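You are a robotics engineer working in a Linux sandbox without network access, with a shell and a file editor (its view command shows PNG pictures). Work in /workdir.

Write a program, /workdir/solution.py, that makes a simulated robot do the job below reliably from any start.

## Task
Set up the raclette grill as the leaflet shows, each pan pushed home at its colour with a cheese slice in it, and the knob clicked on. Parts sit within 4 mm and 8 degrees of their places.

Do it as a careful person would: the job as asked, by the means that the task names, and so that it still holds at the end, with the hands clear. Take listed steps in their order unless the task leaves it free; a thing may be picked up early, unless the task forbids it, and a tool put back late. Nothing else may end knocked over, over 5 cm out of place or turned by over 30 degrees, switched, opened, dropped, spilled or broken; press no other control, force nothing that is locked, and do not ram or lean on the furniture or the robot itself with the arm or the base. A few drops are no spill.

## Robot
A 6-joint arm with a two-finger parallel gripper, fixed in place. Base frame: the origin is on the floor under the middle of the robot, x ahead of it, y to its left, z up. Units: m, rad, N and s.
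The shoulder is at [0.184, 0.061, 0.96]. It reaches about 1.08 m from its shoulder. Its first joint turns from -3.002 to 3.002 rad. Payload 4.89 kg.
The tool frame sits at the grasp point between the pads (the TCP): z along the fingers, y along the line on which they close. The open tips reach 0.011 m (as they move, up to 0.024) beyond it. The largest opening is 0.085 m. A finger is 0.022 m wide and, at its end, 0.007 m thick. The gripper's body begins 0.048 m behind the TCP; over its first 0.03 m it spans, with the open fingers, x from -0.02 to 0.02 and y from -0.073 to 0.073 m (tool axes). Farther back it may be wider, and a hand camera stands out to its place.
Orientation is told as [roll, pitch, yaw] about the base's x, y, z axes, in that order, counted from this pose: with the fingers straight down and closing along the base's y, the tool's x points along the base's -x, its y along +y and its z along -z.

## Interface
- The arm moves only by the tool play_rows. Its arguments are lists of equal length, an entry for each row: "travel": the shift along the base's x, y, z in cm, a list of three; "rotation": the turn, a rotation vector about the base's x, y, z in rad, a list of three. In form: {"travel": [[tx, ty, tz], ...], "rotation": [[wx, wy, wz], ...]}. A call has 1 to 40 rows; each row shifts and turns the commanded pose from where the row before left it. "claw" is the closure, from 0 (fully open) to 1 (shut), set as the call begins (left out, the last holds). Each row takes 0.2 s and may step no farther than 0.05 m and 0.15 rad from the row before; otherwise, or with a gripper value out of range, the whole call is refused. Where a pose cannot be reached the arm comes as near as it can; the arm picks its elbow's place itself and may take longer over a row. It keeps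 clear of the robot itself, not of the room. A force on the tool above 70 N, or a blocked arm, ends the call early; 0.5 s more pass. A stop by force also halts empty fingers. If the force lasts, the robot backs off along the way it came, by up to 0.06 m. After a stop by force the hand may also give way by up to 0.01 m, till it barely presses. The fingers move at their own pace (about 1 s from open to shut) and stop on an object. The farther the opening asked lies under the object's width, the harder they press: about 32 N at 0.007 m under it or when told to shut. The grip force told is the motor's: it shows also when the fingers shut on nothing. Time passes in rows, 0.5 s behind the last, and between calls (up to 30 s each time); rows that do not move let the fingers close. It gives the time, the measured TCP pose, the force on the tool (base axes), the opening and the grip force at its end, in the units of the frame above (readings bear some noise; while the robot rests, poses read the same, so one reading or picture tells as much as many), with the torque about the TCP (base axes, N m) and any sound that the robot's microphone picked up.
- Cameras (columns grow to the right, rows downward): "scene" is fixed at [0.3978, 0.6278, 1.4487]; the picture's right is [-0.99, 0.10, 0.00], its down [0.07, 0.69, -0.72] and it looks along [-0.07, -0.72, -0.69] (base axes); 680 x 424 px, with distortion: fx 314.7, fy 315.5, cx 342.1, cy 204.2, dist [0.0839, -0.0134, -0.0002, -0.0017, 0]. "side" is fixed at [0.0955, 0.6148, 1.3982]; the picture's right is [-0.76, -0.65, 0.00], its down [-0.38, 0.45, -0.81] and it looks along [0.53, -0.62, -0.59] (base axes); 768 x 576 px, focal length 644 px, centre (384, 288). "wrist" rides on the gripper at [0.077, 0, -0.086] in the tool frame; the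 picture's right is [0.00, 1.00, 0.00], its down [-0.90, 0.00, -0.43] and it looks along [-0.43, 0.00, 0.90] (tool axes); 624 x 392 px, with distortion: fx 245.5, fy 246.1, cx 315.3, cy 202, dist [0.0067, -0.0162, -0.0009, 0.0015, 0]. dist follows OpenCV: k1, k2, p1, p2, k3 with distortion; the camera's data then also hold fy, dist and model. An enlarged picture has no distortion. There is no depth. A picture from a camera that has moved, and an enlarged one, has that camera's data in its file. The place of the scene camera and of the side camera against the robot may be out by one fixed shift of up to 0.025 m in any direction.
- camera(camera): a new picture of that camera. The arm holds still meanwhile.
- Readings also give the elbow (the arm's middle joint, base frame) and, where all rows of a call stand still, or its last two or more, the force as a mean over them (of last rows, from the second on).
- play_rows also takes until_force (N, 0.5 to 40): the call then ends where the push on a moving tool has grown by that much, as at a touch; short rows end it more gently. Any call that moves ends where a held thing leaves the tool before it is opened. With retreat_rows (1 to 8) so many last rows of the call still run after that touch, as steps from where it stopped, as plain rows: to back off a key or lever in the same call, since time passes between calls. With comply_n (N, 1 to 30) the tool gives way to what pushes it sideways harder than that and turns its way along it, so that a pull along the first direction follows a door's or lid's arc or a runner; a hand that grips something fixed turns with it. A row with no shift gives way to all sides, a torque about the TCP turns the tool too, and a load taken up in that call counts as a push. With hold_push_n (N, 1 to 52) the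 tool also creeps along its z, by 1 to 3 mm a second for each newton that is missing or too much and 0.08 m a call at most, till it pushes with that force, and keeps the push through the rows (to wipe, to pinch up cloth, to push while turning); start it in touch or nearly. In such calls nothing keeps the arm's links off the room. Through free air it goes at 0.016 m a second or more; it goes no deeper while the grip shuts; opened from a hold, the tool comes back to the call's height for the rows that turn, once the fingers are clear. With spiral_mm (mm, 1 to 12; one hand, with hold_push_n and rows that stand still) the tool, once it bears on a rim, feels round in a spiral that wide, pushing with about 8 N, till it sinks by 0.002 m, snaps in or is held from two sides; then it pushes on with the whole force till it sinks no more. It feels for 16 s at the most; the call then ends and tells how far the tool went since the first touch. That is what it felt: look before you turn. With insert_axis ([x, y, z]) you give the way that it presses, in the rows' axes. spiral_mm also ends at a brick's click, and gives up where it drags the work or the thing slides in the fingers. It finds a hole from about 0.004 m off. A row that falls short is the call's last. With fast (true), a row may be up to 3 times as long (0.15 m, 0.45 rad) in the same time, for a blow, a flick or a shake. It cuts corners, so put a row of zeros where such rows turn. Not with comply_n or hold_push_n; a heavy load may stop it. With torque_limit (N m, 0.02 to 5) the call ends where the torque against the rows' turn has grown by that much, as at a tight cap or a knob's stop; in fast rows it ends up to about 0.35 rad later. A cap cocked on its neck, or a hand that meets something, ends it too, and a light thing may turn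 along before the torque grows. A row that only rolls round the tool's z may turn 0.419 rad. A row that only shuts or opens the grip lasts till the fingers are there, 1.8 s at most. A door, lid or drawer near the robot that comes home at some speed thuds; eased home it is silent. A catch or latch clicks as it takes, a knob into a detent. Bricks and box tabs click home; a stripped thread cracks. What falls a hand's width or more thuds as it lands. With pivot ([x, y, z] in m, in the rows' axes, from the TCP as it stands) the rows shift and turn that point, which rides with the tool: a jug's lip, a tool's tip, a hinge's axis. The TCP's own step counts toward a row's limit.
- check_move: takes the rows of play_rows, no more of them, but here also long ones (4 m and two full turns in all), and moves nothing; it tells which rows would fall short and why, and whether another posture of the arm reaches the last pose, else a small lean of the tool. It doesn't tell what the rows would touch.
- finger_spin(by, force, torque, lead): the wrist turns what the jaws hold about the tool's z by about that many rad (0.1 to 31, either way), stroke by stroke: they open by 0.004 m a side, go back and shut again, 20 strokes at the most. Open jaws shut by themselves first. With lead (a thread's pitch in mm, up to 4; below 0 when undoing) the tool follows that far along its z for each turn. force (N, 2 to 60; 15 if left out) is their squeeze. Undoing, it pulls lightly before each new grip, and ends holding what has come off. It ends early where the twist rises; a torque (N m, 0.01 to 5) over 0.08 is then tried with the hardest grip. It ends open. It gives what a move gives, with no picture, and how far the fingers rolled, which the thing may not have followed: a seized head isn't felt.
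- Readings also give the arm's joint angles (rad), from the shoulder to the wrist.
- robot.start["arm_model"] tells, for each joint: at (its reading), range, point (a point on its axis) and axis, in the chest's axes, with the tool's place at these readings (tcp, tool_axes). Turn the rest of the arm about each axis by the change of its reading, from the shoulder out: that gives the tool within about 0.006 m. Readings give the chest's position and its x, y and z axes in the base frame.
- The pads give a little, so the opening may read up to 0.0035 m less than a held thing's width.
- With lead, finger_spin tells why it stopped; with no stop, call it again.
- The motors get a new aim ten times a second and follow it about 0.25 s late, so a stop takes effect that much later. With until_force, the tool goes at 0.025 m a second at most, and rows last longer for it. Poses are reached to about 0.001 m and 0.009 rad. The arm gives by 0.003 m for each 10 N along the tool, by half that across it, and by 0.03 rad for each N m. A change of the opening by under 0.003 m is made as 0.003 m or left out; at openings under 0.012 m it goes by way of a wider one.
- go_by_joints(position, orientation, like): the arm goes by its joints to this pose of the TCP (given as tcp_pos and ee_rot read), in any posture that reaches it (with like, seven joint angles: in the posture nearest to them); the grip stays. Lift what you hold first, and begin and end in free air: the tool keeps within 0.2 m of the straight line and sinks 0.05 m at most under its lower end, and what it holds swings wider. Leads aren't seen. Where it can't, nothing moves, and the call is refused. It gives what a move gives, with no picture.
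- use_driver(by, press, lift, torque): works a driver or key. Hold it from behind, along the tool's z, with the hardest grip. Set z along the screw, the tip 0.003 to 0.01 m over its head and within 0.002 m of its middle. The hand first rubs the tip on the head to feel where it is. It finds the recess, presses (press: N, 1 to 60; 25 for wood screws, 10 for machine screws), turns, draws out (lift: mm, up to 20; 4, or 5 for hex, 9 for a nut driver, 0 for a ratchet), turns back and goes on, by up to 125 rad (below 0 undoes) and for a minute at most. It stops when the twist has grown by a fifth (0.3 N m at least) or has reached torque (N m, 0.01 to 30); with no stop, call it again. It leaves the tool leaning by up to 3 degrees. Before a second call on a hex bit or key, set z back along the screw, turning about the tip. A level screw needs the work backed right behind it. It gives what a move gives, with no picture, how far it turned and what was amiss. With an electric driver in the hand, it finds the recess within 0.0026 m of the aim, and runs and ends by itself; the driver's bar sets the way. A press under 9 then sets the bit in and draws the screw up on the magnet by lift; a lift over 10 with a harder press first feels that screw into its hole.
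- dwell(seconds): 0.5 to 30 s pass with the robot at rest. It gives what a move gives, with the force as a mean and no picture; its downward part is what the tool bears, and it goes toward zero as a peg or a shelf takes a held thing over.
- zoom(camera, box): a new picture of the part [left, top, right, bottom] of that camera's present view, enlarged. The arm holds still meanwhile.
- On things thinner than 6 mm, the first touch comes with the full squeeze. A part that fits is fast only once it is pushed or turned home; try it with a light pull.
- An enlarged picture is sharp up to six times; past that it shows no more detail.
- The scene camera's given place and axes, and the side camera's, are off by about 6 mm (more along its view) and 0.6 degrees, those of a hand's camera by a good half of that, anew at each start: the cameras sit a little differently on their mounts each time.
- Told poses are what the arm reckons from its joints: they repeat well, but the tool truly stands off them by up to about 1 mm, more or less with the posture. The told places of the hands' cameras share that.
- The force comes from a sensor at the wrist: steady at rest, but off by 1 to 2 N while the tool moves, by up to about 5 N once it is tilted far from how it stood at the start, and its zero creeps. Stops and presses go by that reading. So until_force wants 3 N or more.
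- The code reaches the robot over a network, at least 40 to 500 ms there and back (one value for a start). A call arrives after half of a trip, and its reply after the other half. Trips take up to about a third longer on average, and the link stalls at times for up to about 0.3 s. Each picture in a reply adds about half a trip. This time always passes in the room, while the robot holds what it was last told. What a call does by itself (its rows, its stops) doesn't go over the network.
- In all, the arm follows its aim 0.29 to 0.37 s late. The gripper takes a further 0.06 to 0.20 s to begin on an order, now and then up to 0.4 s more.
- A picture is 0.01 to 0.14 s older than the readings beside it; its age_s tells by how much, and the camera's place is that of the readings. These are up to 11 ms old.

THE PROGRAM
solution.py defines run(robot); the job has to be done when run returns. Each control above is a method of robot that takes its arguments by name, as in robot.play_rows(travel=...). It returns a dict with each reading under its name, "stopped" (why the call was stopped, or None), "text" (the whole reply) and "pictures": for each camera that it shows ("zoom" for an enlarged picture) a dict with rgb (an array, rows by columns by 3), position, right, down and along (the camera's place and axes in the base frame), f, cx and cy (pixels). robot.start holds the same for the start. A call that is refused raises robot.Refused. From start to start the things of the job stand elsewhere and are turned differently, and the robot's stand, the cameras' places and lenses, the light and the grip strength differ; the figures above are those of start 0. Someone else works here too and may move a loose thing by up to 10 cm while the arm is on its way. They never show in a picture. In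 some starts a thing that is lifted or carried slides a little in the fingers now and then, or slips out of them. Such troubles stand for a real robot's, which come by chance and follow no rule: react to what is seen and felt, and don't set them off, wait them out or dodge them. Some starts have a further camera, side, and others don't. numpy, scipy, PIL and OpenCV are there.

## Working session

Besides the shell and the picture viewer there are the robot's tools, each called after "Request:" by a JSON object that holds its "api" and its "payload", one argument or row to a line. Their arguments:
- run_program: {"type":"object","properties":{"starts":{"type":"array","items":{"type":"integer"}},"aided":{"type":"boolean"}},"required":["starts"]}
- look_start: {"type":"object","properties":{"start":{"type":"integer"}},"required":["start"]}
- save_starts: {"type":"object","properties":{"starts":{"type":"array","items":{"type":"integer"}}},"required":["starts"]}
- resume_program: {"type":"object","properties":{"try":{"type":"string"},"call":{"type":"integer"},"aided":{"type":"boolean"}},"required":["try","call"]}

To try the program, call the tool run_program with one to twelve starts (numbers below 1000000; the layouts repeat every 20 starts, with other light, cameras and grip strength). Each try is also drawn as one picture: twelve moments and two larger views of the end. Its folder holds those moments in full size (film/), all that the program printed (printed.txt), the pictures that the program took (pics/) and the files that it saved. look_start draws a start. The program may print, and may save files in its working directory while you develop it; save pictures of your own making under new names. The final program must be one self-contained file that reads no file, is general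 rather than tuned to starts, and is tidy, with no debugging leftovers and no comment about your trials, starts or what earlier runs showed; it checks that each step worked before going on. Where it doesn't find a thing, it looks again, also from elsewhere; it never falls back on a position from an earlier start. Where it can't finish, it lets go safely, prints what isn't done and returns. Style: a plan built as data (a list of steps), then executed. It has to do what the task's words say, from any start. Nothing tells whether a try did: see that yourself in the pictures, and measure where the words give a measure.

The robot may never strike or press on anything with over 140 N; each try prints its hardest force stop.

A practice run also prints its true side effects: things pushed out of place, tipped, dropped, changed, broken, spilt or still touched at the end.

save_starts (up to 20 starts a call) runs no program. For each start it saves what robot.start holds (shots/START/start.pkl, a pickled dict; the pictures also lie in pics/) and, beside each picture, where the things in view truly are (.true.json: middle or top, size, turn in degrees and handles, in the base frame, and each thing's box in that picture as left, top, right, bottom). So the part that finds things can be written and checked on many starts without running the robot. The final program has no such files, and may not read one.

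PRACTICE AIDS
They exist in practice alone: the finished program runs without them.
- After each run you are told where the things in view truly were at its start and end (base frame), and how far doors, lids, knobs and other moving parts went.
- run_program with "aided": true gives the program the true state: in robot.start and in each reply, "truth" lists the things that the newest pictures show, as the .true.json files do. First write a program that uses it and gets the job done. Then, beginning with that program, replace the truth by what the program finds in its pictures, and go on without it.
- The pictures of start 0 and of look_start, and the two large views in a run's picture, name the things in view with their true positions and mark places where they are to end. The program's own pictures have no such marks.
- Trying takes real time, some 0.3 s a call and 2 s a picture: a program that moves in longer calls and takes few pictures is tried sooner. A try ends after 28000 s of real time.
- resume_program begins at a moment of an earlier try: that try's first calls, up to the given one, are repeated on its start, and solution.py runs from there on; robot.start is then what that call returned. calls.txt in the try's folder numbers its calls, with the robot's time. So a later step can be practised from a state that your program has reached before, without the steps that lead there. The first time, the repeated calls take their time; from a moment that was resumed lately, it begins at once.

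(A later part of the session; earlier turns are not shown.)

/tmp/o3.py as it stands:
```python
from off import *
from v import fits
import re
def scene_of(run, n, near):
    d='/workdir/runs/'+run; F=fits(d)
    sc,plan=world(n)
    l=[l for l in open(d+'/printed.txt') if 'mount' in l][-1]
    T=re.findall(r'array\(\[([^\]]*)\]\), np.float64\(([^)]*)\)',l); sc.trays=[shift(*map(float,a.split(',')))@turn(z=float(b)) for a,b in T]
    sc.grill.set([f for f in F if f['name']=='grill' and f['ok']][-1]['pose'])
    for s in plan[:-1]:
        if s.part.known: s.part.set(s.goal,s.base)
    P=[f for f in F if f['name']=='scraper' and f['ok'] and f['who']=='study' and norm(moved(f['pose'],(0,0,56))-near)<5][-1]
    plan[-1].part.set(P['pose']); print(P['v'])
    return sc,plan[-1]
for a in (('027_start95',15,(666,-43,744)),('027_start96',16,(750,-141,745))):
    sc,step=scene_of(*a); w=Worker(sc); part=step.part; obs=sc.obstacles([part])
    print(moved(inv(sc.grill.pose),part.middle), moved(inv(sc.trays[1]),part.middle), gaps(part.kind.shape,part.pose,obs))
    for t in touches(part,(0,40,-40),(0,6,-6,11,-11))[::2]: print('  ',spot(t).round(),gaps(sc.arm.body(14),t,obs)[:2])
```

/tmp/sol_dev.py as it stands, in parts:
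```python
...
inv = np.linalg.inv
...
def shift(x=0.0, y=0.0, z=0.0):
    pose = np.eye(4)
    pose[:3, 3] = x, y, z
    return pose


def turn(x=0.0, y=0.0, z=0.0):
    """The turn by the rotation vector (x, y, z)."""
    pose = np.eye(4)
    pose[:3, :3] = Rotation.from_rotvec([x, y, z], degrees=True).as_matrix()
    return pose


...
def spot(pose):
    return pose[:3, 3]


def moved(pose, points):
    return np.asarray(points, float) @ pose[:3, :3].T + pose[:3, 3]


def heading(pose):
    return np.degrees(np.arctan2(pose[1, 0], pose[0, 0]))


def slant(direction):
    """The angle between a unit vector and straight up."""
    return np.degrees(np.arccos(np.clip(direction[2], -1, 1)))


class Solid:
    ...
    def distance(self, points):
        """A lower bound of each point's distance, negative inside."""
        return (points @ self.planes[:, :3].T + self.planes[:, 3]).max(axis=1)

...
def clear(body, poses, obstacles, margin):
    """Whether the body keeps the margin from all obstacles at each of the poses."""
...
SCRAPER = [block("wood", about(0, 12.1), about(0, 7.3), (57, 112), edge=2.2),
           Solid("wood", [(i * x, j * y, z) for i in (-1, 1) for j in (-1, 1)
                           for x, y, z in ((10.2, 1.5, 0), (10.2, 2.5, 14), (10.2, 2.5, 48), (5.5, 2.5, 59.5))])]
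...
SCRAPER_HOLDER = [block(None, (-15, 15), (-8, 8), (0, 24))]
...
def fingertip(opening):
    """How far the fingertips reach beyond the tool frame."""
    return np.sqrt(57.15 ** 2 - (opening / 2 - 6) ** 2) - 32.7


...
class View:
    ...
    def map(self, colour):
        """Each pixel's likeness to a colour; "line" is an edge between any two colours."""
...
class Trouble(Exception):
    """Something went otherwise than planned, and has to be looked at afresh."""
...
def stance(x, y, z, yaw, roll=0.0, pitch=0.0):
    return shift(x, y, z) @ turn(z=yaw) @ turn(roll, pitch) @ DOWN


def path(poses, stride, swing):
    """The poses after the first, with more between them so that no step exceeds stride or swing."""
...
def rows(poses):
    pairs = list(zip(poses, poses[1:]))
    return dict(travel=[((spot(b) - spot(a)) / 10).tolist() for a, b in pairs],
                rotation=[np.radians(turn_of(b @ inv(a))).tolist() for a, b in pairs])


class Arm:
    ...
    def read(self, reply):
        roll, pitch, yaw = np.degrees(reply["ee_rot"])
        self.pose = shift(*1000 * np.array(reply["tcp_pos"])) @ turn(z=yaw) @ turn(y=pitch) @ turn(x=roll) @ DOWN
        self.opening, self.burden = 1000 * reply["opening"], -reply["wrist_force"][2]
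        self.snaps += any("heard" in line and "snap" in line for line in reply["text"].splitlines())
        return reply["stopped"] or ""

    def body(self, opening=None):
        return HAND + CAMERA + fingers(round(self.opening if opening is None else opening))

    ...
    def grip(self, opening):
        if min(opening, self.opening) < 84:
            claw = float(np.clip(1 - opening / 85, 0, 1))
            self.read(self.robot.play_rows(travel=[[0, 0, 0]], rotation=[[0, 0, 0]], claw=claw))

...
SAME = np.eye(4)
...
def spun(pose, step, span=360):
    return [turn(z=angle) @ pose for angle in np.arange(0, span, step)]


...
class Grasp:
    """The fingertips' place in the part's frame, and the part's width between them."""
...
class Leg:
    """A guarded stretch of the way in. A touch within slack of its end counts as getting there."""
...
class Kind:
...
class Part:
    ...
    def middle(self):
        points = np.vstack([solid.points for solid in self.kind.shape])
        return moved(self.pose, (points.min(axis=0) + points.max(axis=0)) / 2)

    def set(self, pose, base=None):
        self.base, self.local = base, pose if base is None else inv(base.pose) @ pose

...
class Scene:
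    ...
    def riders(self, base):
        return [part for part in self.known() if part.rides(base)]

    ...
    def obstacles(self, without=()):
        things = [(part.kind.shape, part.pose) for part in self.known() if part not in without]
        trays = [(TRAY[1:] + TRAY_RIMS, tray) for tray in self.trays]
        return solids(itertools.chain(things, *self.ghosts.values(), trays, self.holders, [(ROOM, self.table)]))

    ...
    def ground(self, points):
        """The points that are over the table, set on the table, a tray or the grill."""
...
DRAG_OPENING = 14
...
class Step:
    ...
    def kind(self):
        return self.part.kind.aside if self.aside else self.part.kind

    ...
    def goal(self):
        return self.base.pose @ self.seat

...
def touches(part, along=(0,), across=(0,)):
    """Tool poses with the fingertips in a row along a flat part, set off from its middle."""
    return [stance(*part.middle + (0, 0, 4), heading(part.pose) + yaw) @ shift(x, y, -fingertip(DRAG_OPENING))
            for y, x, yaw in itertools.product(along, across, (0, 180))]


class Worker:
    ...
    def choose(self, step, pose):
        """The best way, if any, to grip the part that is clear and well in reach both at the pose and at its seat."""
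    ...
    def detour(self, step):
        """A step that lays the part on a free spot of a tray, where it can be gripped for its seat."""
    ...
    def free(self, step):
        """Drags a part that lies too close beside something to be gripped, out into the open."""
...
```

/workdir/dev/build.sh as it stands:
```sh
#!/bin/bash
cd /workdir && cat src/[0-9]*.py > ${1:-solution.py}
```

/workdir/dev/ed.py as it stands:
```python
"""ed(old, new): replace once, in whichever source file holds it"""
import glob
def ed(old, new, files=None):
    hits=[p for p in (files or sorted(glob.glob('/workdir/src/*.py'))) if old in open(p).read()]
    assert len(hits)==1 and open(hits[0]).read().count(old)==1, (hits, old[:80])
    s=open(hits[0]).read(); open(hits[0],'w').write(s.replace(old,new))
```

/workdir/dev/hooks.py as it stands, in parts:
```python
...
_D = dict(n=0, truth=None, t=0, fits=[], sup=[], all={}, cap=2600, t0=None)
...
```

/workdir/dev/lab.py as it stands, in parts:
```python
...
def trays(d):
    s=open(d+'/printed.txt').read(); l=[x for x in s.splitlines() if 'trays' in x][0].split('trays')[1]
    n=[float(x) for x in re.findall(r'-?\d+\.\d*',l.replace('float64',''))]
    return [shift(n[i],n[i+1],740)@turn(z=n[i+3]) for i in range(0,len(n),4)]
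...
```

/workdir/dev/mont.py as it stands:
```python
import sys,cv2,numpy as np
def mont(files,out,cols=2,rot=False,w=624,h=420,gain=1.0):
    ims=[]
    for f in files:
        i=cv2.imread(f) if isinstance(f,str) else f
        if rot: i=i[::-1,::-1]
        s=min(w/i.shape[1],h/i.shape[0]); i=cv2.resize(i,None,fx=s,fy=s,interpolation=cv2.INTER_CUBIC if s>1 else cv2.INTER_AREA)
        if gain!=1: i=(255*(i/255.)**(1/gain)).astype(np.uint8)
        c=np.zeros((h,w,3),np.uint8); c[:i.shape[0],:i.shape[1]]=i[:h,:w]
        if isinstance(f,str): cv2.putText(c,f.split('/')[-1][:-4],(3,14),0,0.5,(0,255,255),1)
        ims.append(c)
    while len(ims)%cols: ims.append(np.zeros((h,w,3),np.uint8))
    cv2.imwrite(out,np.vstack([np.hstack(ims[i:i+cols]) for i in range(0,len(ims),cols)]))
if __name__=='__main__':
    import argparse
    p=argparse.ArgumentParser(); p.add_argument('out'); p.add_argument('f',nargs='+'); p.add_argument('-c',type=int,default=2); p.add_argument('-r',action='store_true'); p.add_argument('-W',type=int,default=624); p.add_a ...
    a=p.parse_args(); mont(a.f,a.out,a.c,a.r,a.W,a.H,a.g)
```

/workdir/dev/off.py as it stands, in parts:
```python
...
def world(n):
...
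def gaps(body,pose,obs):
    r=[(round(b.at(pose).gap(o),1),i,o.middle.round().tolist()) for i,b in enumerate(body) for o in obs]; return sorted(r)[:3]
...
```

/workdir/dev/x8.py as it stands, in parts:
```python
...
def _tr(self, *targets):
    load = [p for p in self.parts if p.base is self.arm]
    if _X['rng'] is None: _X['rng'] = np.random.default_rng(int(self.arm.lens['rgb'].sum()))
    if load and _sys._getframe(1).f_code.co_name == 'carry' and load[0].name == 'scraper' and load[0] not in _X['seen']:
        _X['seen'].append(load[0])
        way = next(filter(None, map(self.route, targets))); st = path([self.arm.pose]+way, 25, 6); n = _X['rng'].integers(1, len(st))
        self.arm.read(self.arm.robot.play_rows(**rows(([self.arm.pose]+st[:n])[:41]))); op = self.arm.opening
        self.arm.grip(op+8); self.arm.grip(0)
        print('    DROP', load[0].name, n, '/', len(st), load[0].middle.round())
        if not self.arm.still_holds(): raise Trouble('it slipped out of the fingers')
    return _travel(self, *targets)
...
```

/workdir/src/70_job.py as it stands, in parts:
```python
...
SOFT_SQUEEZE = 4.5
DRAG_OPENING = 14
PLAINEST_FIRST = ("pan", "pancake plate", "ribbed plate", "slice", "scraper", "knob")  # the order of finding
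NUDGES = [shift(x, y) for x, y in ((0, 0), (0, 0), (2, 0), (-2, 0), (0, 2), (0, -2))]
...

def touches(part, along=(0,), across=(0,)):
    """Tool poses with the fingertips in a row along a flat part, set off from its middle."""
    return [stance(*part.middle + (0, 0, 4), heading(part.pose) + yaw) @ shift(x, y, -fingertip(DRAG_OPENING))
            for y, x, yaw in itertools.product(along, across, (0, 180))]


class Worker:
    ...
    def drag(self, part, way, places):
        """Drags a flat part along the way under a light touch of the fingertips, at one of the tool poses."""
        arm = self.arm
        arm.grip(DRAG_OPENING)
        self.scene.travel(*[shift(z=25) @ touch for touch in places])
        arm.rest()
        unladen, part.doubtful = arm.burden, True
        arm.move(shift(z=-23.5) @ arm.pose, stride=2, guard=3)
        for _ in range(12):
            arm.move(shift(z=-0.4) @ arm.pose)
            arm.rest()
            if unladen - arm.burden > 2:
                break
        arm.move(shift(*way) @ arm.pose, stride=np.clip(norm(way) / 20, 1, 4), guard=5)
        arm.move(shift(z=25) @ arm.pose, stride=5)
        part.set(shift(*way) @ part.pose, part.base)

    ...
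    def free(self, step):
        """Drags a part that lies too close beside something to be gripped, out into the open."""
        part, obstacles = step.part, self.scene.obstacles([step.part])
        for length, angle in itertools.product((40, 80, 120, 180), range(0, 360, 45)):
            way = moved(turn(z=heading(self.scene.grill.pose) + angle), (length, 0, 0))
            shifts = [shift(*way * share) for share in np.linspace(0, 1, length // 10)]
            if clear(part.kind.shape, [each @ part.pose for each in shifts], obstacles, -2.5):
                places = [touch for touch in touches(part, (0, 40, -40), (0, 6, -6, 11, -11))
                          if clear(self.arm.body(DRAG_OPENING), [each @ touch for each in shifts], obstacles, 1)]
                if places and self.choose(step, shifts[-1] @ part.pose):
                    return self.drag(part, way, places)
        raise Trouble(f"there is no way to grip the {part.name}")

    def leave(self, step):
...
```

```bash
cd /workdir; cat dev/t.py | head -30; cat dev/devbuild.sh; cat dev/hooks.py; ls shots | tr '\n' ' '
```

```text
import sys,pickle,glob,importlib.util,subprocess,numpy as np,cv2
import os; subprocess.run(['/workdir/dev/build.sh',f'/tmp/sol_{os.getpid()}.tmp']); os.replace(f'/tmp/sol_{os.getpid()}.tmp','/tmp/sol_dev.py'); sys.dont_write_bytecode=True; cv2.setNumThreads(1)
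sys.path.insert(0,'/tmp'); sys.path.insert(0,'/workdir/dev')
import sol_dev as S
from sol_dev import *
from mont import mont
np.set_printoptions(precision=2,suppress=True,linewidth=200)
def loadv(f,mount=None):
    d=pickle.load(open(f,'rb')); T=shift(*1000*np.array(d['tcp'])); T[:3,:3]=d['R']; pic=d['pic']
    if 'dist' in pic and np.any(pic['dist']):
        K=np.array([[pic['f'],0,pic['cx']],[0,pic['fy'],pic['cy']],[0,0,1]]); K2=K.copy(); K2[1,1]=pic['f']
        pic=dict(pic,rgb=cv2.undistort(pic['rgb'],K,np.array(pic['dist']),None,K2))
    v=View(pic,T,d.get('opening',0.085)*1000,np.eye(4) if mount is None else mount); v.raw=pic['rgb']; v.name=f; v.truth=d.get('truth'); return v
def draw(v,items,scale=2,g=1.2):
    im=cv2.resize((255*(v.raw[:,:,::-1]/255.)**(1/g)).astype(np.uint8),None,fx=scale,fy=scale,interpolation=cv2.INTER_CUBIC)
    for shape,T,*c in items:
        for s in shape:
            P=moved(T,s.points)
            if moved(inv(v.camera),P)[:,2].min()<5: continue
            h=cv2.convexHull(np.float32((v.project(P)+0.5)*scale-0.5))
            cv2.polylines(im,[np.int32(h*16)],True,c[0] if c else ((0,255,0) if s.colour else (255,0,255)),1,cv2.LINE_AA,4)
    return im
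def true_pose(t):
    n=t['name']; c=1000*np.array(t['centre']); T=shift(*c)@turn(z=t['yaw'])
    if 'slice' in n: return 'slice',SLICE,T@turn(x=t['tilt'])@shift(z=-4)
    T=T@shift(z=-500*t['size'][2])
    if 'grill' in n: return 'grill',GRILL,T
    if 'plate' in n: k=n.split()[0]; return k,RIBBED if k=='ribbed' else PANCAKE,T
    if 'pan' in n: return n.split()[0],pan(n.split()[0]),T
    if 'knob' in n: return 'knob',KNOB,T
#!/bin/bash
cd /workdir && cat src/[0-9]*.py dev/hooks.py "$@" > solution.py && python -c "import solution"


# ======== development hooks (not part of the final program)
import pickle as _pk, time as _tm, traceback as _tb, sys as _sys
np.set_printoptions(precision=1, suppress=True, linewidth=200)
_D = dict(n=0, truth=None, t=0, fits=[], sup=[], all={}, cap=2600, t0=None)
class _Cap(BaseException): pass
_read = Arm.read
def _r(self, reply):
    if reply.get('truth'): _D['truth'] = reply['truth']
    _D['t'] = reply['time']; _D['F'] = reply['wrist_force']; _D['G'] = reply['gripper_force']; _D['text'] = reply['text']; s = _read(self, reply)
    for l in reply['text'].splitlines():
        if 'heard' in l or 'out of reach' in l: print(f"      ! {_D['t']:.0f}s", l[:150])
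    if s and 'changed by as much' not in s: print(f"      ! {_D['t']:.0f}s stopped", s[:120], spot(self.pose))
    if _D['t'] > _D['cap']: raise _Cap()
    return s
Arm.read = _r
_view = Arm.view
def _v(self, points):
    v = _view(self, points)
    _D['n'] += 1; v.n = _D['n']; v.truth = _D['truth']
    _pk.dump(dict(rgb=cv2.imencode('.jpg', np.uint8(_D['rgb']), [1, 97, cv2.IMWRITE_JPEG_SAMPLING_FACTOR, 0x111111])[1], told=v.told, tool=v.tool, opening=v.opening, mount=v.mount, f=v.focal, c=v.centre, truth=v.truth), open(f'v{v.n:03d}.pk', 'wb'))
    return v
Arm.view = _v
_vi = View.__init__
def _vinit(self, picture, *a): _D['rgb'] = picture['rgb']; _vi(self, picture, *a)
View.__init__ = _vinit
def _nm(part): return {'cheese slice': 'slice'}.get(part.name, part.name.split()[0])
def _err(part, truth):
    c = part.middle + (0, 0, -2)*np.array(part.name == 'grill'); T = [t for t in (truth or []) if _nm(part) in t['name']]
    if not T: return ''
    t = min(T, key=lambda t: norm(1000*np.array(t['centre'])-c)); q = part.pose
    return f"err {c-1000*np.array(t['centre'])} yaw {(heading(q)-t['yaw']+45)%90-45:.1f} tilt {slant(q[:3,2]):.1f}/{t['tilt']}"
_fit = fit
def fit(*a, **k):
    q, s = _fit(*a, **k); _D['sup'].append((s, q))
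    if _sys._getframe(1).f_code.co_name == 'shows': print(f'    shows sup {s:.2f} at', spot(q).round())
    return q, s
def _pack(screens, c): return [([(x.colour, x.points, isinstance(x, Hollow)) for x in sh], p) for sh, p in screens if norm(spot(p)-c) < 250]
_refit = Scene.refit
def _rf(self, part, views, *spreads, **k):
    _D['sup'] = []; prior, c = part.pose, part.middle; ok = _refit(self, part, views, *spreads, **k); who = _sys._getframe(1).f_code.co_name
    F = views[-1].tool[:3, :3] if who == 'holds' else np.eye(3); S = [s for s, q in _D['sup']]
    used = [i for i, (s, q) in enumerate(_D['sup']) if np.allclose(q, part.pose, atol=1e-6)]
    if who != 'find_laid_out': print(f"    {'fit' if ok else 'FAIL'} {who} {_nm(part)} v{[v.n for v in views]} sup {S[0]:.2f}" + (f"->{S[used[0]]:.2f}#{used[0]}" if used and used[0] else f"(max {max(S):.2f})" if not ok else '') + f" d {(part.middle-c)@F} {turn_of(part.pose@inv(prior))@F} {_err(part, views[-1].truth)}")
    _D['fits'].append(dict(who=who, name=_nm(part), v=[v.n for v in views], prior=prior, pose=part.pose if ok else max(_D['sup'], key=lambda x: x[0])[1], ok=ok, sup=max(S), spreads=spreads, frame=k.get('frame'), credit=k.get('credit', 0), screens=_pack(self.screens(part), c)))
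    return ok
Scene.refit = _rf
_cand = Scene.candidates
def _cd(self, views, part, *a):
    _D['sup'] = []; r = _cand(self, views, part, *a); who = _sys._getframe(1).f_code.co_name
    if who == 'search':
        print(f"    candidates {part.name} v{[v.n for v in views]}", [(round(float(s), 2), spot(q).round().tolist(), round(slant(q[:3, 2]))) for s, q in sorted(_D['sup'], key=lambda x: -x[0])[:3]],
              'truth', [(t['centre'], t['yaw'], t['tilt']) for t in (views[0].truth or []) if _nm(part) in t['name']])
        for s, q in sorted(_D['sup'], key=lambda x: -x[0])[:1]: _D['fits'].append(dict(who=who, name=_nm(part), v=[v.n for v in views], prior=q, pose=q, ok=True, sup=s, spreads=[LEVEL], frame=None, credit=0, screens=_pack(self.screens(part), spot(q))))
    if who == 'find_laid_out': _D.setdefault('st', {}).setdefault(id(part), []).append(round(float(r[0][0]), 2) if r else 0)
    return r
Scene.candidates = _cd
_move = Arm.move
def _m(self, *poses, **k):
    ok = _move(self, *poses, **k)
    if k.get('guard') and (not ok or k['stride'] <= 1 or k['guard'] > 10): print(f"    move {k['stride']}/{k['guard']}N {'free' if ok else 'TOUCH'} short {spot(self.pose)-spot(poses[-1])} F {_D['F']} op {self.opening:.1f} g {_D['G']}")
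    return ok
Arm.move = _m
_click = Arm.click
def _cl(self):
    a = spot(self.pose).copy(); t = _D['t']; r = _click(self); print('    click', r, spot(self.pose)-a, f"{_D['t']-t:.1f}s F", _D['F'], ' | '.join(l for l in _D['text'].splitlines() if 'went' in l or 'felt' in l or 'spiral' in l)[:300]); return r
Arm.click = _cl
_lift = Worker.lift
def _l(self, part):
    rest = Arm.rest
    def r(s): rest(s); print(f'    weight {s.burden-self.unladen:.1f} op {s.opening:.1f} g {_D["G"]}')
    Arm.rest = r
    try: _lift(self, part)
    finally: Arm.rest = rest
Worker.lift = _l
_attempt = Worker.attempt
def _p(self, step):
    print(f"[{_D['t']:.0f}s] {step.words} try {step.tries+1}"); _attempt(self, step)
    if step.part.known and step.base.known:
        e = min([inv(step.goal) @ step.part.pose @ t for t in step.part.kind.twins], key=lambda e: norm(turn_of(e))); print('    DONE' if step.done else '    UNDONE', spot(e), turn_of(e))
Worker.attempt = _p
_choose = Worker.choose
def _c(self, step, pose):
    global clear
    cl, rc, log = clear, Arm.reaches, []
    def c2(*a): r = cl(*a); log.append(('pick' if len(a[1]) > 1 else 'put', r)); return r
    def r2(s, p): r = rc(s, p); log.append(('reach', r)); return r
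    clear, Arm.reaches = c2, r2
    try: r = _choose(self, step, pose)
    finally: clear, Arm.reaches = cl, rc
    who = _sys._getframe(1).f_code.co_name
    if who in ('detour', 'free'):
        _D['det'] = _D.get('det', 0)+1
        if not r and _D['det'] <= 2: print('    detour no way', step.aside, {k: log.count(k) for k in set(log)})
        return r
    if not r: _D['det'] = 0; print('    no way', {k: log.count(k) for k in set(log)}, step.part.middle.round(), step.part.pose[:3, 1].round(2), step.part.pose[:3, 2].round(2)); return r
    if who == 'advance': return r
    pass; print('    choose' + ' ASIDE'*step.aside, step.kind.grasps.index(r[0]), 'pick', bearing(step.part.pose@r[1]@r[0].tool).round(), 'put', bearing(step.goal@r[2]@r[0].tool).round(), r[3]); return r
Worker.choose = _c
_drag = Worker.drag
def _dg(self, part, way, places):
    rest = Arm.rest; F = []
    def r(s): rest(s); F.append(round(-s.burden, 1))
    Arm.rest = r
    try: _drag(self, part, way, places)
    finally: Arm.rest = rest; print('    drag', way.round(), F)
Worker.drag = _dg
_stock = Scene.take_stock
def _s(self):
    _D['st'] = {}; _D['all'] = {}; _stock(self)
    print(f"[{_D['t']:.0f}s] mount", spot(self.arm.mount), turn_of(self.arm.mount), 'grill', spot(self.grill.pose), round(heading(self.grill.pose), 1), 'trays', [(spot(t).round(), round(heading(t), 1)) for t in self.trays])
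    for p in self.parts:
        e = _err(p, list(_D['all'].values())) if p.known else 'MISSING'
        if p.laid_out: print('  stock', p.name, _D['st'].get(id(p)), p.middle.round() if p.known else '', round(heading(p.pose)) if p.known else '', e)
Scene.take_stock = _s
_run = run
class _Spy:
    def __init__(s, r): s.__dict__['r'] = r
    def __getattr__(s, k): return getattr(s.r, k)
    def zoom(s, **k):
        o = s.r.zoom(**k); _D['truth'] = o.get('truth'); _D['all'].update({(t['name'], tuple(t['centre'])): t for t in _D['truth'] or []}); return o
def run(robot):
    try: _run(_Spy(robot))
    except BaseException: print(_tb.format_exc())
    _pk.dump(_D['fits'], open('fits.pk', 'wb')); print('end', _D['t'], 'cpu', _tm.process_time(), '\n'*3000)
0 1 10 11 12 13 14 15 16 17 18 19 2 3 4 5 6 7 8 9 
```

```bash
cd /workdir/dev; cat > mc.py <<'EOF'
# Monte Carlo: parts dropped along their way; is there a grasp?
from off import *
import time
from scipy.optimize import minimize
rng=np.random.default_rng(0)
def rest_on(sc,part,pose,obs):
    """lowest resting pose (crude statics on the height field of rims/holders)"""
    pts=np.vstack([s.points for s in part.kind.shape if s.colour!='line']); 
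    dense=[]
    for s in part.kind.shape:
        if s.colour=='line': continue
        lo,hi=s.points.min(0),s.points.max(0)
        g=np.stack(np.meshgrid(*[np.linspace(lo[i],hi[i],max(2,int((hi[i]-lo[i])/4))) for i in range(2)],[lo[2]]),-1).reshape(-1,3)
        dense.append(g)
    P=moved(pose,np.vstack(dense)); H=np.full(len(P),sc.table[2,3])
    for o in obs:
        top=o.points[:,2].max()
        if top>sc.table[2,3]+1:
            q=P.copy(); q[:,2]=o.middle[2]; H=np.where(o.distance(q)<0,np.maximum(H,top),H)
    com=moved(pose,(0,20,0) if 'pan' in part.name.split() else (0,0,0))
    from scipy.optimize import linprog
    A=np.c_[np.ones(len(P)),P[:,:2]-com[:2]]
    r=linprog([1,0,0],A_ub=-A,b_ub=-(H-(P[:,2]-pose[2,3])),bounds=[(None,None),(-1,1),(-1,1)])
    h,a,b=r.x; R=turn(np.degrees(np.arctan(b)),-np.degrees(np.arctan(a)))
    c=np.r_[com[:2],pose[2,3]]
    return shift(z=h-pose[2,3])@shift(*c)@R@shift(*-c)@pose
what=sys.argv[1]; N=int(sys.argv[2]); tot={}
for n in range(0,20,int(sys.argv[3]) if len(sys.argv)>3 else 2):
    sc,plan=world(n); w=Worker(sc)
    for step in plan:
        part=step.part
        if not part.known: continue
        if part.name.split()[-1]==what:
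            home=part.pose; entry=step.goal@shift(*part.kind.entry); al=sc.table[:3,0]
            corner=spot(entry)+al*(al@(spot(home)-spot(entry)))
            for _ in range(N):
                t=rng.uniform(); p=spot(home)*(1-t)+spot(entry)*t
                if what=='pan' and rng.uniform()<.5:
                    p=np.array([np.interp(t,(0,.3,1),(spot(home)[i],corner[i],spot(entry)[i])) for i in range(3)])
                p=p+rng.normal(0,12,3); p[2]=740
                yaw=heading(home)+t*((heading(entry)-heading(home)+180)%360-180)+rng.normal(0,12)
                obs=sc.obstacles([part,*sc.riders(part)])
                pose=rest_on(sc,part,shift(*p)@turn(z=yaw),obs); tilt=slant(pose[:3,2])
                if tilt>25: tot['steep']=tot.get('steep',0)+1; continue
                part.set(pose); c=w.choose(step,pose)
                r=part.kind.grasps.index(c[0]) if c else 'X'; tot[r]=tot.get(r,0)+1
                if not c:
                    g=part.kind.grasps[0]; print(n,part.name,'X grill',moved(inv(sc.grill.pose),spot(pose)).round(),'tray',min([moved(inv(t),spot(pose)).round() for t in sc.trays],key=norm),'yaw',round(yaw),'tilt',round(tilt),gaps(sc.arm.body(g.width+7),pose@g.tool,obs)[:1])
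        part.set(step.goal,step.base)
print(what,dict(sorted(tot.items(),key=lambda i:str(i[0]))))
EOF
export OMP_NUM_THREADS=1; (time python mc.py pan 5 > /tmp/pan.txt 2>&1 &  python mc.py plate 8 > /tmp/plate.txt 2>&1; wait) 2>&1 | grep real; tail -25 /tmp/pan.txt; tail -12 /tmp/plate.txt
```

```text
real	0m5.511s
0 green pan X grill [-242.   34.    8.] tray [ 29. -75.   8.] yaw 0 tilt 2 [(np.float64(-1.8), 3, [598.0, 190.0, 747.0])]
2 blue pan X grill [-70.   2.  74.] tray [ -16. -242.   74.] yaw -45 tilt 4 [(np.float64(-3.4), 5, [426.0, 146.0, 816.0])]
2 green pan X grill [-242.   46.    8.] tray [ 25. -69.   8.] yaw -7 tilt 2 [(np.float64(-1.9), 3, [498.0, 340.0, 747.0])]
2 yellow pan X grill [-251.  -47.   12.] tray [-68. -61.  12.] yaw -18 tilt 11 [(np.float64(-2.4), 3, [498.0, 340.0, 747.0])]
4 green pan X grill [-103.  -33.   76.] tray [ -72. -213.   76.] yaw -37 tilt 6 [(np.float64(-3.1), 3, [562.0, 42.0, 816.0])]
4 yellow pan X grill [-245.  -26.   12.] tray [-78. -70.  12.] yaw -26 tilt 11 [(np.float64(-17.3), 4, [603.0, 201.0, 782.0])]
4 red pan X grill [-151. -139.    4.] tray [-182. -174.    4.] yaw -63 tilt 10 [(np.float64(-0.8), 3, [818.0, 33.0, 720.0])]
6 blue pan X grill [-153. -149.    5.] tray [-174. -165.    5.] yaw -56 tilt 12 [(np.float64(-0.9), 3, [868.0, 37.0, 720.0])]
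6 blue pan X grill [-183.   81.   14.] tray [  56. -131.   14.] yaw -11 tilt 16 [(np.float64(-25.8), 6, [726.0, 44.0, 810.0])]
6 green pan X grill [-251.   15.   16.] tray [-12. -64.  16.] yaw -4 tilt 19 [(np.float64(-3.2), 3, [698.0, 240.0, 747.0])]
6 red pan X grill [-259.  -95.    8.] tray [-122.  -58.    8.] yaw -16 tilt 1 [(np.float64(-2.2), 3, [698.0, 240.0, 747.0])]
8 blue pan X grill [-232.  158.   13.] tray [ 85. -65.  13.] yaw -15 tilt 12 [(np.float64(-2.2), 3, [598.0, 390.0, 747.0])]
8 green pan X grill [-118.   -5.   72.] tray [ -65. -195.   72.] yaw -21 tilt 18 [(np.float64(-10.3), 5, [501.0, 191.0, 810.0])]
14 green pan X grill [-188. -138.   11.] tray [-147. -131.   11.] yaw -64 tilt 22 [(np.float64(-0.5), 3, [718.0, 88.0, 720.0])]
14 red pan X grill [-140. -144.    4.] tray [-153. -179.    4.] yaw -52 tilt 10 [(np.float64(-0.8), 3, [718.0, 88.0, 720.0])]
16 yellow pan X grill [-208.  -76.    9.] tray [ -67. -103.    9.] yaw -16 tilt 2 [(np.float64(-27.1), 4, [704.0, 198.0, 782.0])]
18 green pan X grill [-134. -150.    3.] tray [-144. -185.    3.] yaw -56 tilt 9 [(np.float64(-0.8), 3, [718.0, 87.0, 720.0])]
18 yellow pan X grill [-217.  -69.    8.] tray [ -64. -102.    8.] yaw -7 tilt 2 [(np.float64(-18.0), 4, [553.0, 245.0, 782.0])]
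18 red pan X grill [-139. -149.    3.] tray [-143. -180.    3.] yaw -62 tilt 9 [(np.float64(-0.8), 3, [718.0, 87.0, 720.0])]
pan {0: 103, 1: 15, 2: 1, 5: 1, 6: 7, 'X': 19, 'steep': 54}
plate {0: 125, 2: 1, 'steep': 34}
```

```bash
cd /workdir; PYTHONPATH=/workdir/dev python - <<'EOF'
from ed import ed
ed('''        grasps=[Grasp((0, y, 5), 90, lean, 16) for y in (-55, -35) for lean in (14, 0, -15)]
        + [Grasp((0, -55, 7.5), 90, lean, 16, short=32) for lean in (25, 32)], entry=(0, -102, 28),
''','''        grasps=[Grasp((0, y, 5 + higher + short / 13), 90, lean, 16, short) for higher in (0, 5)
                for short, leans in ((0, (14, 0, -15)), (32, (25, 32))) for y in (-55, -35) for lean in leans],
        entry=(0, -102, 28),
''')
EOF
cd dev; export OMP_NUM_THREADS=1; python mc.py pan 5 | cut -c1-200 | tail -25
```

```text
6 blue pan X grill [-183.   81.   14.] tray [  56. -131.   14.] yaw -11 tilt 16 [(np.float64(-25.8), 6, [726.0, 44.0, 810.0])]
16 yellow pan X grill [-208.  -76.    9.] tray [ -67. -103.    9.] yaw -16 tilt 2 [(np.float64(-27.1), 4, [704.0, 198.0, 782.0])]
pan {0: 103, 1: 15, 10: 1, 17: 1, 18: 2, 2: 1, 5: 1, 6: 7, 8: 13, 'X': 2, 'steep': 54}
```

```bash
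cd /workdir; PYTHONPATH=/workdir/dev python - <<'EOF'
from ed import ed
ed('''        grasps=[Grasp((0, y, 5 + higher + short / 13), 90, lean, 16, short) for higher in (0, 5)
                for short, leans in ((0, (14, 0, -15)), (32, (25, 32))) for y in (-55, -35) for lean in leans],
''','''        grasps=[Grasp((0, y, z + higher), 90, lean, 16, short) for higher in (0, 5)
                for z, short, leans in ((5, 0, (14, 0, -15)), (7.5, 32, (25, 32))) for y in (-55, -35) for lean in leans],
''')
EOF
cd dev; export OMP_NUM_THREADS=1; cat > /tmp/o4.py <<'EOF'
exec(open('/tmp/o3.py').read().split('for a in')[0])
for a in (('027_start95',15,(666,-43,744)),('027_start96',16,(750,-141,745))):
    sc,step=scene_of(*a); w=Worker(sc); part=step.part; obs=sc.obstacles([part])
    print(moved(inv(sc.grill.pose),part.middle), (inv(sc.grill.pose)@part.pose)[:3,2], moved(inv(sc.trays[1]),part.middle), gaps(part.kind.shape,part.pose,obs))
    aside=w.detour(step)
    for length, angle in itertools.product((40, 80, 120, 180), range(0, 360, 45)):
        way = moved(turn(z=heading(sc.grill.pose) + angle), (length, 0, 0))
        shifts = [shift(*way * share) for share in np.linspace(0, 1, length // 10)]
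        if clear(part.kind.shape, [each @ part.pose for each in shifts], obs, -2.5):
            places = [touch for touch in touches(part, (0, 40, -40), (0, 6, -6, 11, -11)) if clear(sc.arm.body(DRAG_OPENING), [each @ touch for each in shifts], obs, 1)]
            print(length,angle,len(places),bool(w.choose(aside, shifts[-1] @ part.pose)))
    for t in touches(part,(0,40,-40),(0,6,-6,11,-11))[::2]: print('  ',spot(t).round(),gaps(sc.arm.body(14),t,obs)[:1])
EOF
PYTHONPATH=. python /tmp/o4.py | sed 's/np.float64//g'
```

```text
Traceback (most recent call last):
  File "/tmp/o4.py", line 1, in <module>
    exec(open('/tmp/o3.py').read().split('for a in')[0])
    ~~~~^^^^^^^^^^^^^^^^^^^^^^^^^^^^^^^^^^^^^^^^^^^^^^^^
  File "<string>", line 1, in <module>
  File "/workdir/dev/off.py", line 1, in <module>
    from t import *
  File "/workdir/dev/t.py", line 1, in <module>
    import sys,pickle,glob,importlib.util,subprocess,numpy as np,cv2
ModuleNotFoundError: No module named 'cv2'
```

```bash
cd /workdir/dev; export OMP_NUM_THREADS=1; echo $PYTHONPATH; PYTHONPATH=$PYTHONPATH:/workdir/dev python /tmp/o4.py | sed 's/np.float64//g'
```

```text
[103, 104]
[197.86  86.94   5.81] [-0.06  1.    0.  ] [ 67.59 138.28   4.2 ] [((0.6), 0, [768.0, 137.0, 720.0]), ((1.5), 1, [598.0, -181.0, 743.0]), ((1.5), 1, [598.0, -62.0, 747.0])]
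40 90 4 False
40 135 0 True
40 270 2 False
80 270 2 False
120 270 0 False
180 270 0 False
   [666. -43. 773.] [((0.3), 5, [598.0, -62.0, 747.0])]
   [666. -49. 773.] [((-5.7), 5, [598.0, -62.0, 747.0])]
   [665. -37. 773.] [((1.7), 6, [578.0, -1.0, 780.0])]
   [666. -54. 773.] [((-5.8), 3, [598.0, -62.0, 747.0])]
   [665. -32. 773.] [((-3.3), 6, [578.0, -1.0, 780.0])]
   [626. -45. 773.] [((-2.3), 5, [598.0, -62.0, 747.0])]
   [626. -51. 773.] [((-5.8), 3, [598.0, -62.0, 747.0])]
   [625. -39. 773.] [((1.7), 4, [578.0, -1.0, 780.0])]
   [626. -56. 773.] [((-5.8), 3, [598.0, -62.0, 747.0])]
   [625. -34. 773.] [((-3.3), 4, [578.0, -1.0, 780.0])]
   [706. -40. 773.] [((2.9), 5, [598.0, -181.0, 743.0])]
   [706. -46. 773.] [((-3.1), 5, [598.0, -62.0, 747.0])]
   [705. -34. 773.] [((5.2), 6, [578.0, -1.0, 780.0])]
   [706. -51. 773.] [((-5.8), 3, [598.0, -62.0, 747.0])]
   [705. -29. 773.] [((4.1), 6, [578.0, -1.0, 780.0])]
[103, 104]
[181.96  62.7    4.65] [-0.03  1.    0.01] [ 54.13 140.96   4.65] [((-0.0), 1, [689.0, -111.0, 782.0]), ((1.0), 0, [868.0, 37.0, 720.0]), ((1.7), 1, [868.0, 37.0, 720.0])]
40 90 0 False
40 270 0 False
80 270 0 False
120 270 0 False
180 270 0 True
   [ 750. -141.  773.] [((-9.6), 6, [689.0, -111.0, 782.0])]
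   [ 750. -147.  773.] [((-3.6), 6, [689.0, -111.0, 782.0])]
   [ 751. -135.  773.] [((-15.5), 6, [689.0, -111.0, 782.0])]
   [ 750. -152.  773.] [((-5.4), 3, [696.0, -164.0, 747.0])]
   [ 751. -130.  773.] [((-20.4), 6, [689.0, -111.0, 782.0])]
   [ 710. -140.  773.] [((-9.6), 4, [689.0, -111.0, 782.0])]
   [ 710. -146.  773.] [((-3.6), 4, [689.0, -111.0, 782.0])]
   [ 711. -134.  773.] [((-15.5), 4, [689.0, -111.0, 782.0])]
   [ 710. -151.  773.] [((-5.4), 3, [696.0, -164.0, 747.0])]
   [ 711. -129.  773.] [((-20.4), 4, [689.0, -111.0, 782.0])]
   [ 790. -142.  773.] [((-9.6), 6, [689.0, -111.0, 782.0])]
   [ 790. -148.  773.] [((-3.6), 6, [689.0, -111.0, 782.0])]
   [ 790. -136.  773.] [((-13.3), 6, [689.0, -111.0, 782.0])]
   [ 790. -153.  773.] [((-5.4), 3, [696.0, -164.0, 747.0])]
   [ 791. -131.  773.] [((-13.3), 6, [689.0, -111.0, 782.0])]
```

```bash
cd /workdir/dev; cat > mcs.py <<'EOF'
# Monte Carlo: scrapers dropped along their way
from off import *
rng=np.random.default_rng(int(sys.argv[1])); tot={}
for n in range(int(sys.argv[1]),20,2):
    sc,plan=world(n); w=Worker(sc)
    for step in plan:
        part=step.part
        if not part.known: continue
        if part.name=='scraper':
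            home=part.pose; k=0
            while k<3:
                t=rng.uniform(); p=spot(home)*(1-t)+spot(step.goal)*t+rng.normal(0,35,3); g=sc.ground(p[None])
                if not len(g): continue
                pose=shift(*g[0])@part.kind.strays[rng.integers(len(part.kind.strays))]
                if not clear(part.kind.shape,[shift(z=1)@pose],sc.obstacles([part]),0.2): continue
                if g[0][2]>800 and abs(moved(inv(sc.grill.pose),g[0])[1])>45: continue
                k+=1; part.set(pose)
                if w.choose(step,pose): r='D'
                else:
                    try:
                        a=w.detour(step); r='R'
                        if not w.choose(a,pose): w.drag=lambda *a: None; w.free(a); r='T'
                    except Trouble as e: r='X'; print(n,'X',moved(inv(sc.grill.pose),part.middle).round(),(inv(sc.grill.pose)@pose)[:3,2].round(1),abs(pose[2,0])>.5,str(e)[:20])
                r+='e'*int(abs(pose[2,0])>.5); tot[r]=tot.get(r,0)+1
        part.set(step.goal,step.base)
print(tot)
EOF
export OMP_NUM_THREADS=1; (time (python mcs.py 0 > /tmp/s0.txt 2>&1 &  python mcs.py 1 > /tmp/s1.txt 2>&1; wait)) 2>&1 | grep real; cat /tmp/s0.txt /tmp/s1.txt
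```

```text
real	0m22.477s
{'D': 68, 'R': 50, 'T': 2}
1 X [-81. -85.   4.] [-1.   0.1  0. ] False there is no way to g
7 X [91. 93.  4.] [ 0.9 -0.5  0. ] False there is no way to g
{'D': 92, 'R': 26, 'X': 2}
```

```bash
cd /workdir; PYTHONPATH=$PYTHONPATH:/workdir/dev python - <<'EOF'
from ed import ed
ed('''SCRAPER_KIND = Kind(
    SCRAPER, [turn(z=90)], 0.38, strays=spun(shift(0, 56, 3.6) @ turn(x=90), 6), tilted=(8, 8, 8, 15, 2.5, 15),
    twins=spun(SAME, 180), grasps=[Grasp((0, 0, 92), 0, 0, 7)] + [
        Grasp((0, 4, z), 90 * side, lean * side, 12) for z in (98, 75) for lean in (45, 40, 50) for side in (1, -1)],
    endings=spun(SAME, 180) + spun(shift(z=22), 180), entry=(0, 0, 55),
    way_in=[Leg(shift(z=7), 3), Leg(shift(z=-0.7), 1.5, 3, 8)], lift=45, holder=SCRAPER_HOLDER)
SCRAPER_KIND.aside = replace(
    SCRAPER_KIND, endings=[SAME], entry=(0, 45, 0), way_in=[Leg(shift(y=6), 5), Leg(SAME, 1.5, 3, 6)],
    grasps=[Grasp((0, y, z), 90 * side, lean * side, width) for y, lean in ((-1.5, 90), (1, 72), (1, 108))
            for z, width in ((70, 12), (100, 12), (35, 20.4)) for side in (1, -1)])
''','''LAID_FLAT = shift(0, 56, 3.6) @ turn(x=90)
LAID_EDGEWISE = shift(0, 56, 13.3) @ turn(x=93.7) @ turn(z=90)
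SCRAPER_KIND = Kind(
    SCRAPER, [turn(z=90)], 0.38, strays=spun(LAID_FLAT, 6) + spun(LAID_EDGEWISE, 6), tilted=(8, 8, 8, 15, 2.5, 15),
    twins=spun(SAME, 180), grasps=[Grasp((0, 0, 92), 0, 0, 7)] + [
        Grasp((x, y, z), spin + 90 * side, lean * side, width) for x, y, spin, width in ((0, 4, 0, 12), (1.5, 0, -90, 7))
        for z in (98, 75) for lean in (45, 40, 50) for side in (1, -1)],
    endings=spun(SAME, 180) + spun(shift(z=22), 180), entry=(0, 0, 55),
    way_in=[Leg(shift(z=7), 3), Leg(shift(z=-0.7), 1.5, 3, 8)], lift=45, holder=SCRAPER_HOLDER)
SCRAPER_KIND.aside = replace(  # one that is taken up edgewise is let go askew, so that it topples flat
    SCRAPER_KIND, rests=spun(LAID_FLAT, 30), endings=[SAME, shift(y=7) @ turn(z=60), shift(y=7) @ turn(z=120)],
    grasps=[Grasp((0, y, z), 90 * side, lean * side, width) for y, lean in ((-1.5, 90), (1, 72), (1, 108))
            for z, width in ((70, 12), (100, 12), (35, 20.4)) for side in (1, -1)]
    + [Grasp((-2, 0, z), 90 * side - 90, 90 * side, 7) for z in (70, 100) for side in (1, -1)],
    entry=(0, 45, 0), way_in=[Leg(shift(y=6), 5), Leg(SAME, 1.5, 3, 6)])
''')
ed("self.scene.trays, part.kind.strays[::5])","self.scene.trays, part.kind.aside.rests)")
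EOF
cd dev; export OMP_NUM_THREADS=1; python - <<'EOF'
from off import *
P=np.vstack([moved(LAID_EDGEWISE,s.points) for s in SCRAPER]); print(P.min(0),P.max(0),[moved(LAID_EDGEWISE,s.points)[:,2].min() for s in SCRAPER])
EOF
(time (python mcs.py 0 > /tmp/s0.txt 2>&1 &  python mcs.py 1 > /tmp/s1.txt 2>&1; wait)) 2>&1 | grep real; cat /tmp/s0.txt /tmp/s1.txt
```

```text
[ -3.65 -56.01   0.02] [ 3.65 56.66 23.48] [np.float64(0.17696306327852085), np.float64(0.023709897481786868)]
real	0m25.762s
4 X [196.  71.   4.] [-0.3 -1.   0. ] False there is no way to g
{'D': 34, 'De': 53, 'R': 22, 'Re': 6, 'Te': 4, 'X': 1}
1 X [106. -78.  10.] [-1.  -0.2 -0.1] True there is no way to g
17 X [192.  23.  10.] [-0.2 -1.  -0.1] True there is no way to g
{'R': 19, 'Xe': 2, 'De': 44, 'Re': 16, 'D': 35, 'Te': 4}
```

```bash
cd /workdir; PYTHONPATH=$PYTHONPATH:/workdir/dev python - <<'EOF'
from ed import ed
ed('''def touches(part, along=(0,), across=(0,)):
    """Tool poses with the fingertips in a row along a flat part, set off from its middle."""
    return [stance(*part.middle + (0, 0, 4), heading(part.pose) + yaw) @ shift(x, y, -fingertip(DRAG_OPENING))
            for y, x, yaw in itertools.product(along, across, (0, 180))]
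''','''def touches(part, along=(0,), across=(0,)):
    """Tool poses with the shut fingertips on a flat part, set off from its middle."""
    top = stance(*part.middle + (0, 0, 4), heading(part.pose))
    return [top @ shift(x, y, -fingertip(0)) @ turn(z=yaw) for y, x, yaw in itertools.product(along, across, range(0, 360, 90))]
''')
ed("DRAG_OPENING = 14\n","")
ed("arm.grip(DRAG_OPENING)","arm.grip(0)")
ed('''        """Drags a part that lies too close beside something to be gripped, out into the open."""
        part, obstacles = step.part, self.scene.obstacles([step.part])
        for length, angle in itertools.product((40, 80, 120, 180), range(0, 360, 45)):
            way = moved(turn(z=heading(self.scene.grill.pose) + angle), (length, 0, 0))
            shifts = [shift(*way * share) for share in np.linspace(0, 1, length // 10)]
            if clear(part.kind.shape, [each @ part.pose for each in shifts], obstacles, -2.5):
                places = [touch for touch in touches(part, (0, 40, -40), (0, 6, -6, 11, -11))
                          if clear(self.arm.body(DRAG_OPENING), [each @ touch for each in shifts], obstacles, 1)]
                if places and self.choose(step, shifts[-1] @ part.pose):
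                    return self.drag(part, way, places)
        raise Trouble(f"there is no way to grip the {part.name}")
''','''        """Drags a part that lies too close beside something to be gripped, to where it can be, or else as far as it goes."""
        part, obstacles, drags = step.part, self.scene.obstacles([step.part]), []
        for length, angle in itertools.product((30, 60, 120, 180), range(0, 360, 45)):
            way = moved(turn(z=heading(self.scene.grill.pose) + angle), (length, 0, 0))
            shifts = [shift(*way * share) for share in np.linspace(0, 1, length // 10)]
            if clear(part.kind.shape, [each @ part.pose for each in shifts], obstacles, -2.5):
                if places := [touch for touch in touches(part, (0, 40, -40), (0, 6, -6))
                              if clear(self.arm.body(0), [each @ touch for each in shifts], obstacles, 1)]:
                    drags.append((way, places))
                    if self.choose(step, shifts[-1] @ part.pose):
                        break
        if not drags:
            raise Trouble(f"there is no way to grip the {part.name}")
        self.drag(part, *drags[-1])
''')
EOF
cd dev; export OMP_NUM_THREADS=1; cat > /tmp/o4.py <<'EOF'
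exec(open('/tmp/o3.py').read().split('for a in')[0])
for a in (('027_start95',15,(666,-43,744)),('027_start96',16,(750,-141,745))):
    sc,step=scene_of(*a); w=Worker(sc); part=step.part
    def drag(p,way,places): print('drag',way.round(),len(places)); p.set(shift(*way)@p.pose)
    w.drag=drag
    for i in range(4):
        aside=w.detour(step)
        if w.choose(step,part.pose) or w.choose(aside,part.pose): print('ok'); break
        w.free(aside)
EOF
PYTHONPATH=$PYTHONPATH:/workdir/dev python /tmp/o4.py;  (time (python mcs.py 0 > /tmp/s0.txt 2>&1 &  python mcs.py 1 > /tmp/s1.txt 2>&1; wait)) 2>&1 | grep real; cat /tmp/s0.txt /tmp/s1.txt; cat l.sh s.sh d.sh
```

```text
[103, 104]
drag [42. 43.  0.] 4
ok
[103, 104]
drag [30. -1.  0.] 2
drag [-30.   1.   0.] 2
drag [30. -1.  0.] 2
drag [-30.   1.   0.] 2
real	0m31.224s
{'D': 34, 'De': 53, 'R': 22, 'Re': 6, 'Te': 4, 'T': 1}
17 X [192.  23.  10.] [-0.2 -1.  -0.1] True there is no way to g
{'R': 19, 'Te': 5, 'De': 44, 'Re': 16, 'D': 35, 'Xe': 1}
#!/bin/bash
# brief log: only troubles
for d in /workdir/runs/$1*; do echo "== $(basename $d)"; grep -v '^$' $d/printed.txt | grep -E "^To |^Not|try [2-9]|FAIL|MISSING|UNDONE|Error|^end|heard.*thud|stopped" | cut -c1-${2:-150} | head -${3:-14}; done
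#!/bin/bash
# one line per attempt from the first scraper on; repeated lines are left out
for d in "$@"; do echo; echo -n "== $d"; grep -v '^$' /workdir/runs/$d/printed.txt | sed -n '/scraper 1 in its slot try 1/,$p' | grep -E "DROP|^To |Error|  no way|ASIDE|  DONE|^\[.*try|left the" | sed -E 's/stand scraper //; s/ in its slot//; s/^ *//; s/stopped stopped in row ([0-9]+).*measured one/LEFT r\1/; s/ put .*//; s/\[[ 0.-]* 1\. *\]//; s/DONE.*/DONE/; s/there is no way to grip.*/NOWAY/; s/the scraper is //; s/ +/ /g' | grep -v "it slipped" | cut -c1-110 | awk '/^\[.*try/ {printf "\n%s.%s ", $2, $4; next} {printf "| %s ", $0}' | awk '{k=substr($0,5,30); gsub(/[0-9.]/,"",k)} k!=p {print} {p=k}' | cut -c1-260; done
#!/bin/bash
for d in /workdir/runs/$1*; do echo "== $(basename $d)"; grep -v '^$' $d/printed.txt | grep -E "DROP|^To |^Not|Error|left the tool|no way \{|  drag" | sed 's/^To //; s/^ *//; s/stopped stopped in row//; s/; the commanded.*//' | grep -v "it slipped\|there is no way to grip" | cut -c1-${2:-150} | awk '{k=substr($0,1,38)} k!=p {print} {p=k}'; done
```

```bash
cd /workdir; PYTHONPATH=$PYTHONPATH:/workdir/dev python - <<'EOF'
from ed import ed
ed('''        """Drags a part that lies too close beside something to be gripped, to where it can be, or else as far as it goes."""
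        part, obstacles, drags = step.part, self.scene.obstacles([step.part]), []
''','''        """Drags a part that lies too close beside something to be gripped, out into the open."""
        part, obstacles = step.part, self.scene.obstacles([step.part])
''')
ed('''                if places := [touch for touch in touches(part, (0, 40, -40), (0, 6, -6))
                              if clear(self.arm.body(0), [each @ touch for each in shifts], obstacles, 1)]:
                    drags.append((way, places))
                    if self.choose(step, shifts[-1] @ part.pose):
                        break
        if not drags:
            raise Trouble(f"there is no way to grip the {part.name}")
        self.drag(part, *drags[-1])
''','''                places = [touch for touch in touches(part, (0, 40, -40), (0, 6, -6))
                          if clear(self.arm.body(0), [each @ touch for each in shifts], obstacles, 1)]
                if places and self.choose(step, shifts[-1] @ part.pose):
                    return self.drag(part, way, places)
        raise Trouble(f"there is no way to grip the {part.name}")
''')
EOF
cat > dev/x9.py <<'EOF'

# experiment: forced drops of two slices, two pans, one plate and the knob; no scrapers
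_D['cap'] = 4000
_X = dict(rng=None, seen={})
_mp = make_plan
def make_plan(*a):
    return _mp(*a)
_travel = Scene.travel
def _tr(self, *targets):
    load = [p for p in self.parts if p.base is self.arm]
    if _X['rng'] is None:
        _X['rng'] = r = np.random.default_rng(int(self.arm.lens['rgb'].sum())); _X['at'] = dict(slice=r.permutation(4)[:2], pan=r.permutation(4)[:2], plate=[r.integers(2)], knob=[0], scraper=[])
    if load and _sys._getframe(1).f_code.co_name == 'carry':
        k = load[0].name.split()[-1]; L = _X['seen'].setdefault(k, [])
        if load[0] not in L:
            L.append(load[0])
            if len(L)-1 in _X['at'][k]:
                way = next(filter(None, map(self.route, targets))); st = path([self.arm.pose]+way, 25, 6); n = _X['rng'].integers(1, len(st))
                self.arm.read(self.arm.robot.play_rows(**rows(([self.arm.pose]+st[:n])[:41]))); op = self.arm.opening
                self.arm.grip(op+10); self.arm.grip(op if k == 'slice' else 0)
                print('    DROP', load[0].name, n, '/', len(st), load[0].middle.round())
                if not self.arm.still_holds(): raise Trouble('it slipped out of the fingers')
    return _travel(self, *targets)
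Scene.travel = _tr
_co = Worker.carry_out
def _carry_out(self, plan, tries): return _co(self, plan[:11], tries)
Worker.carry_out = _carry_out
EOF
dev/devbuild.sh dev/x9.py
```

```text
(no output)
```

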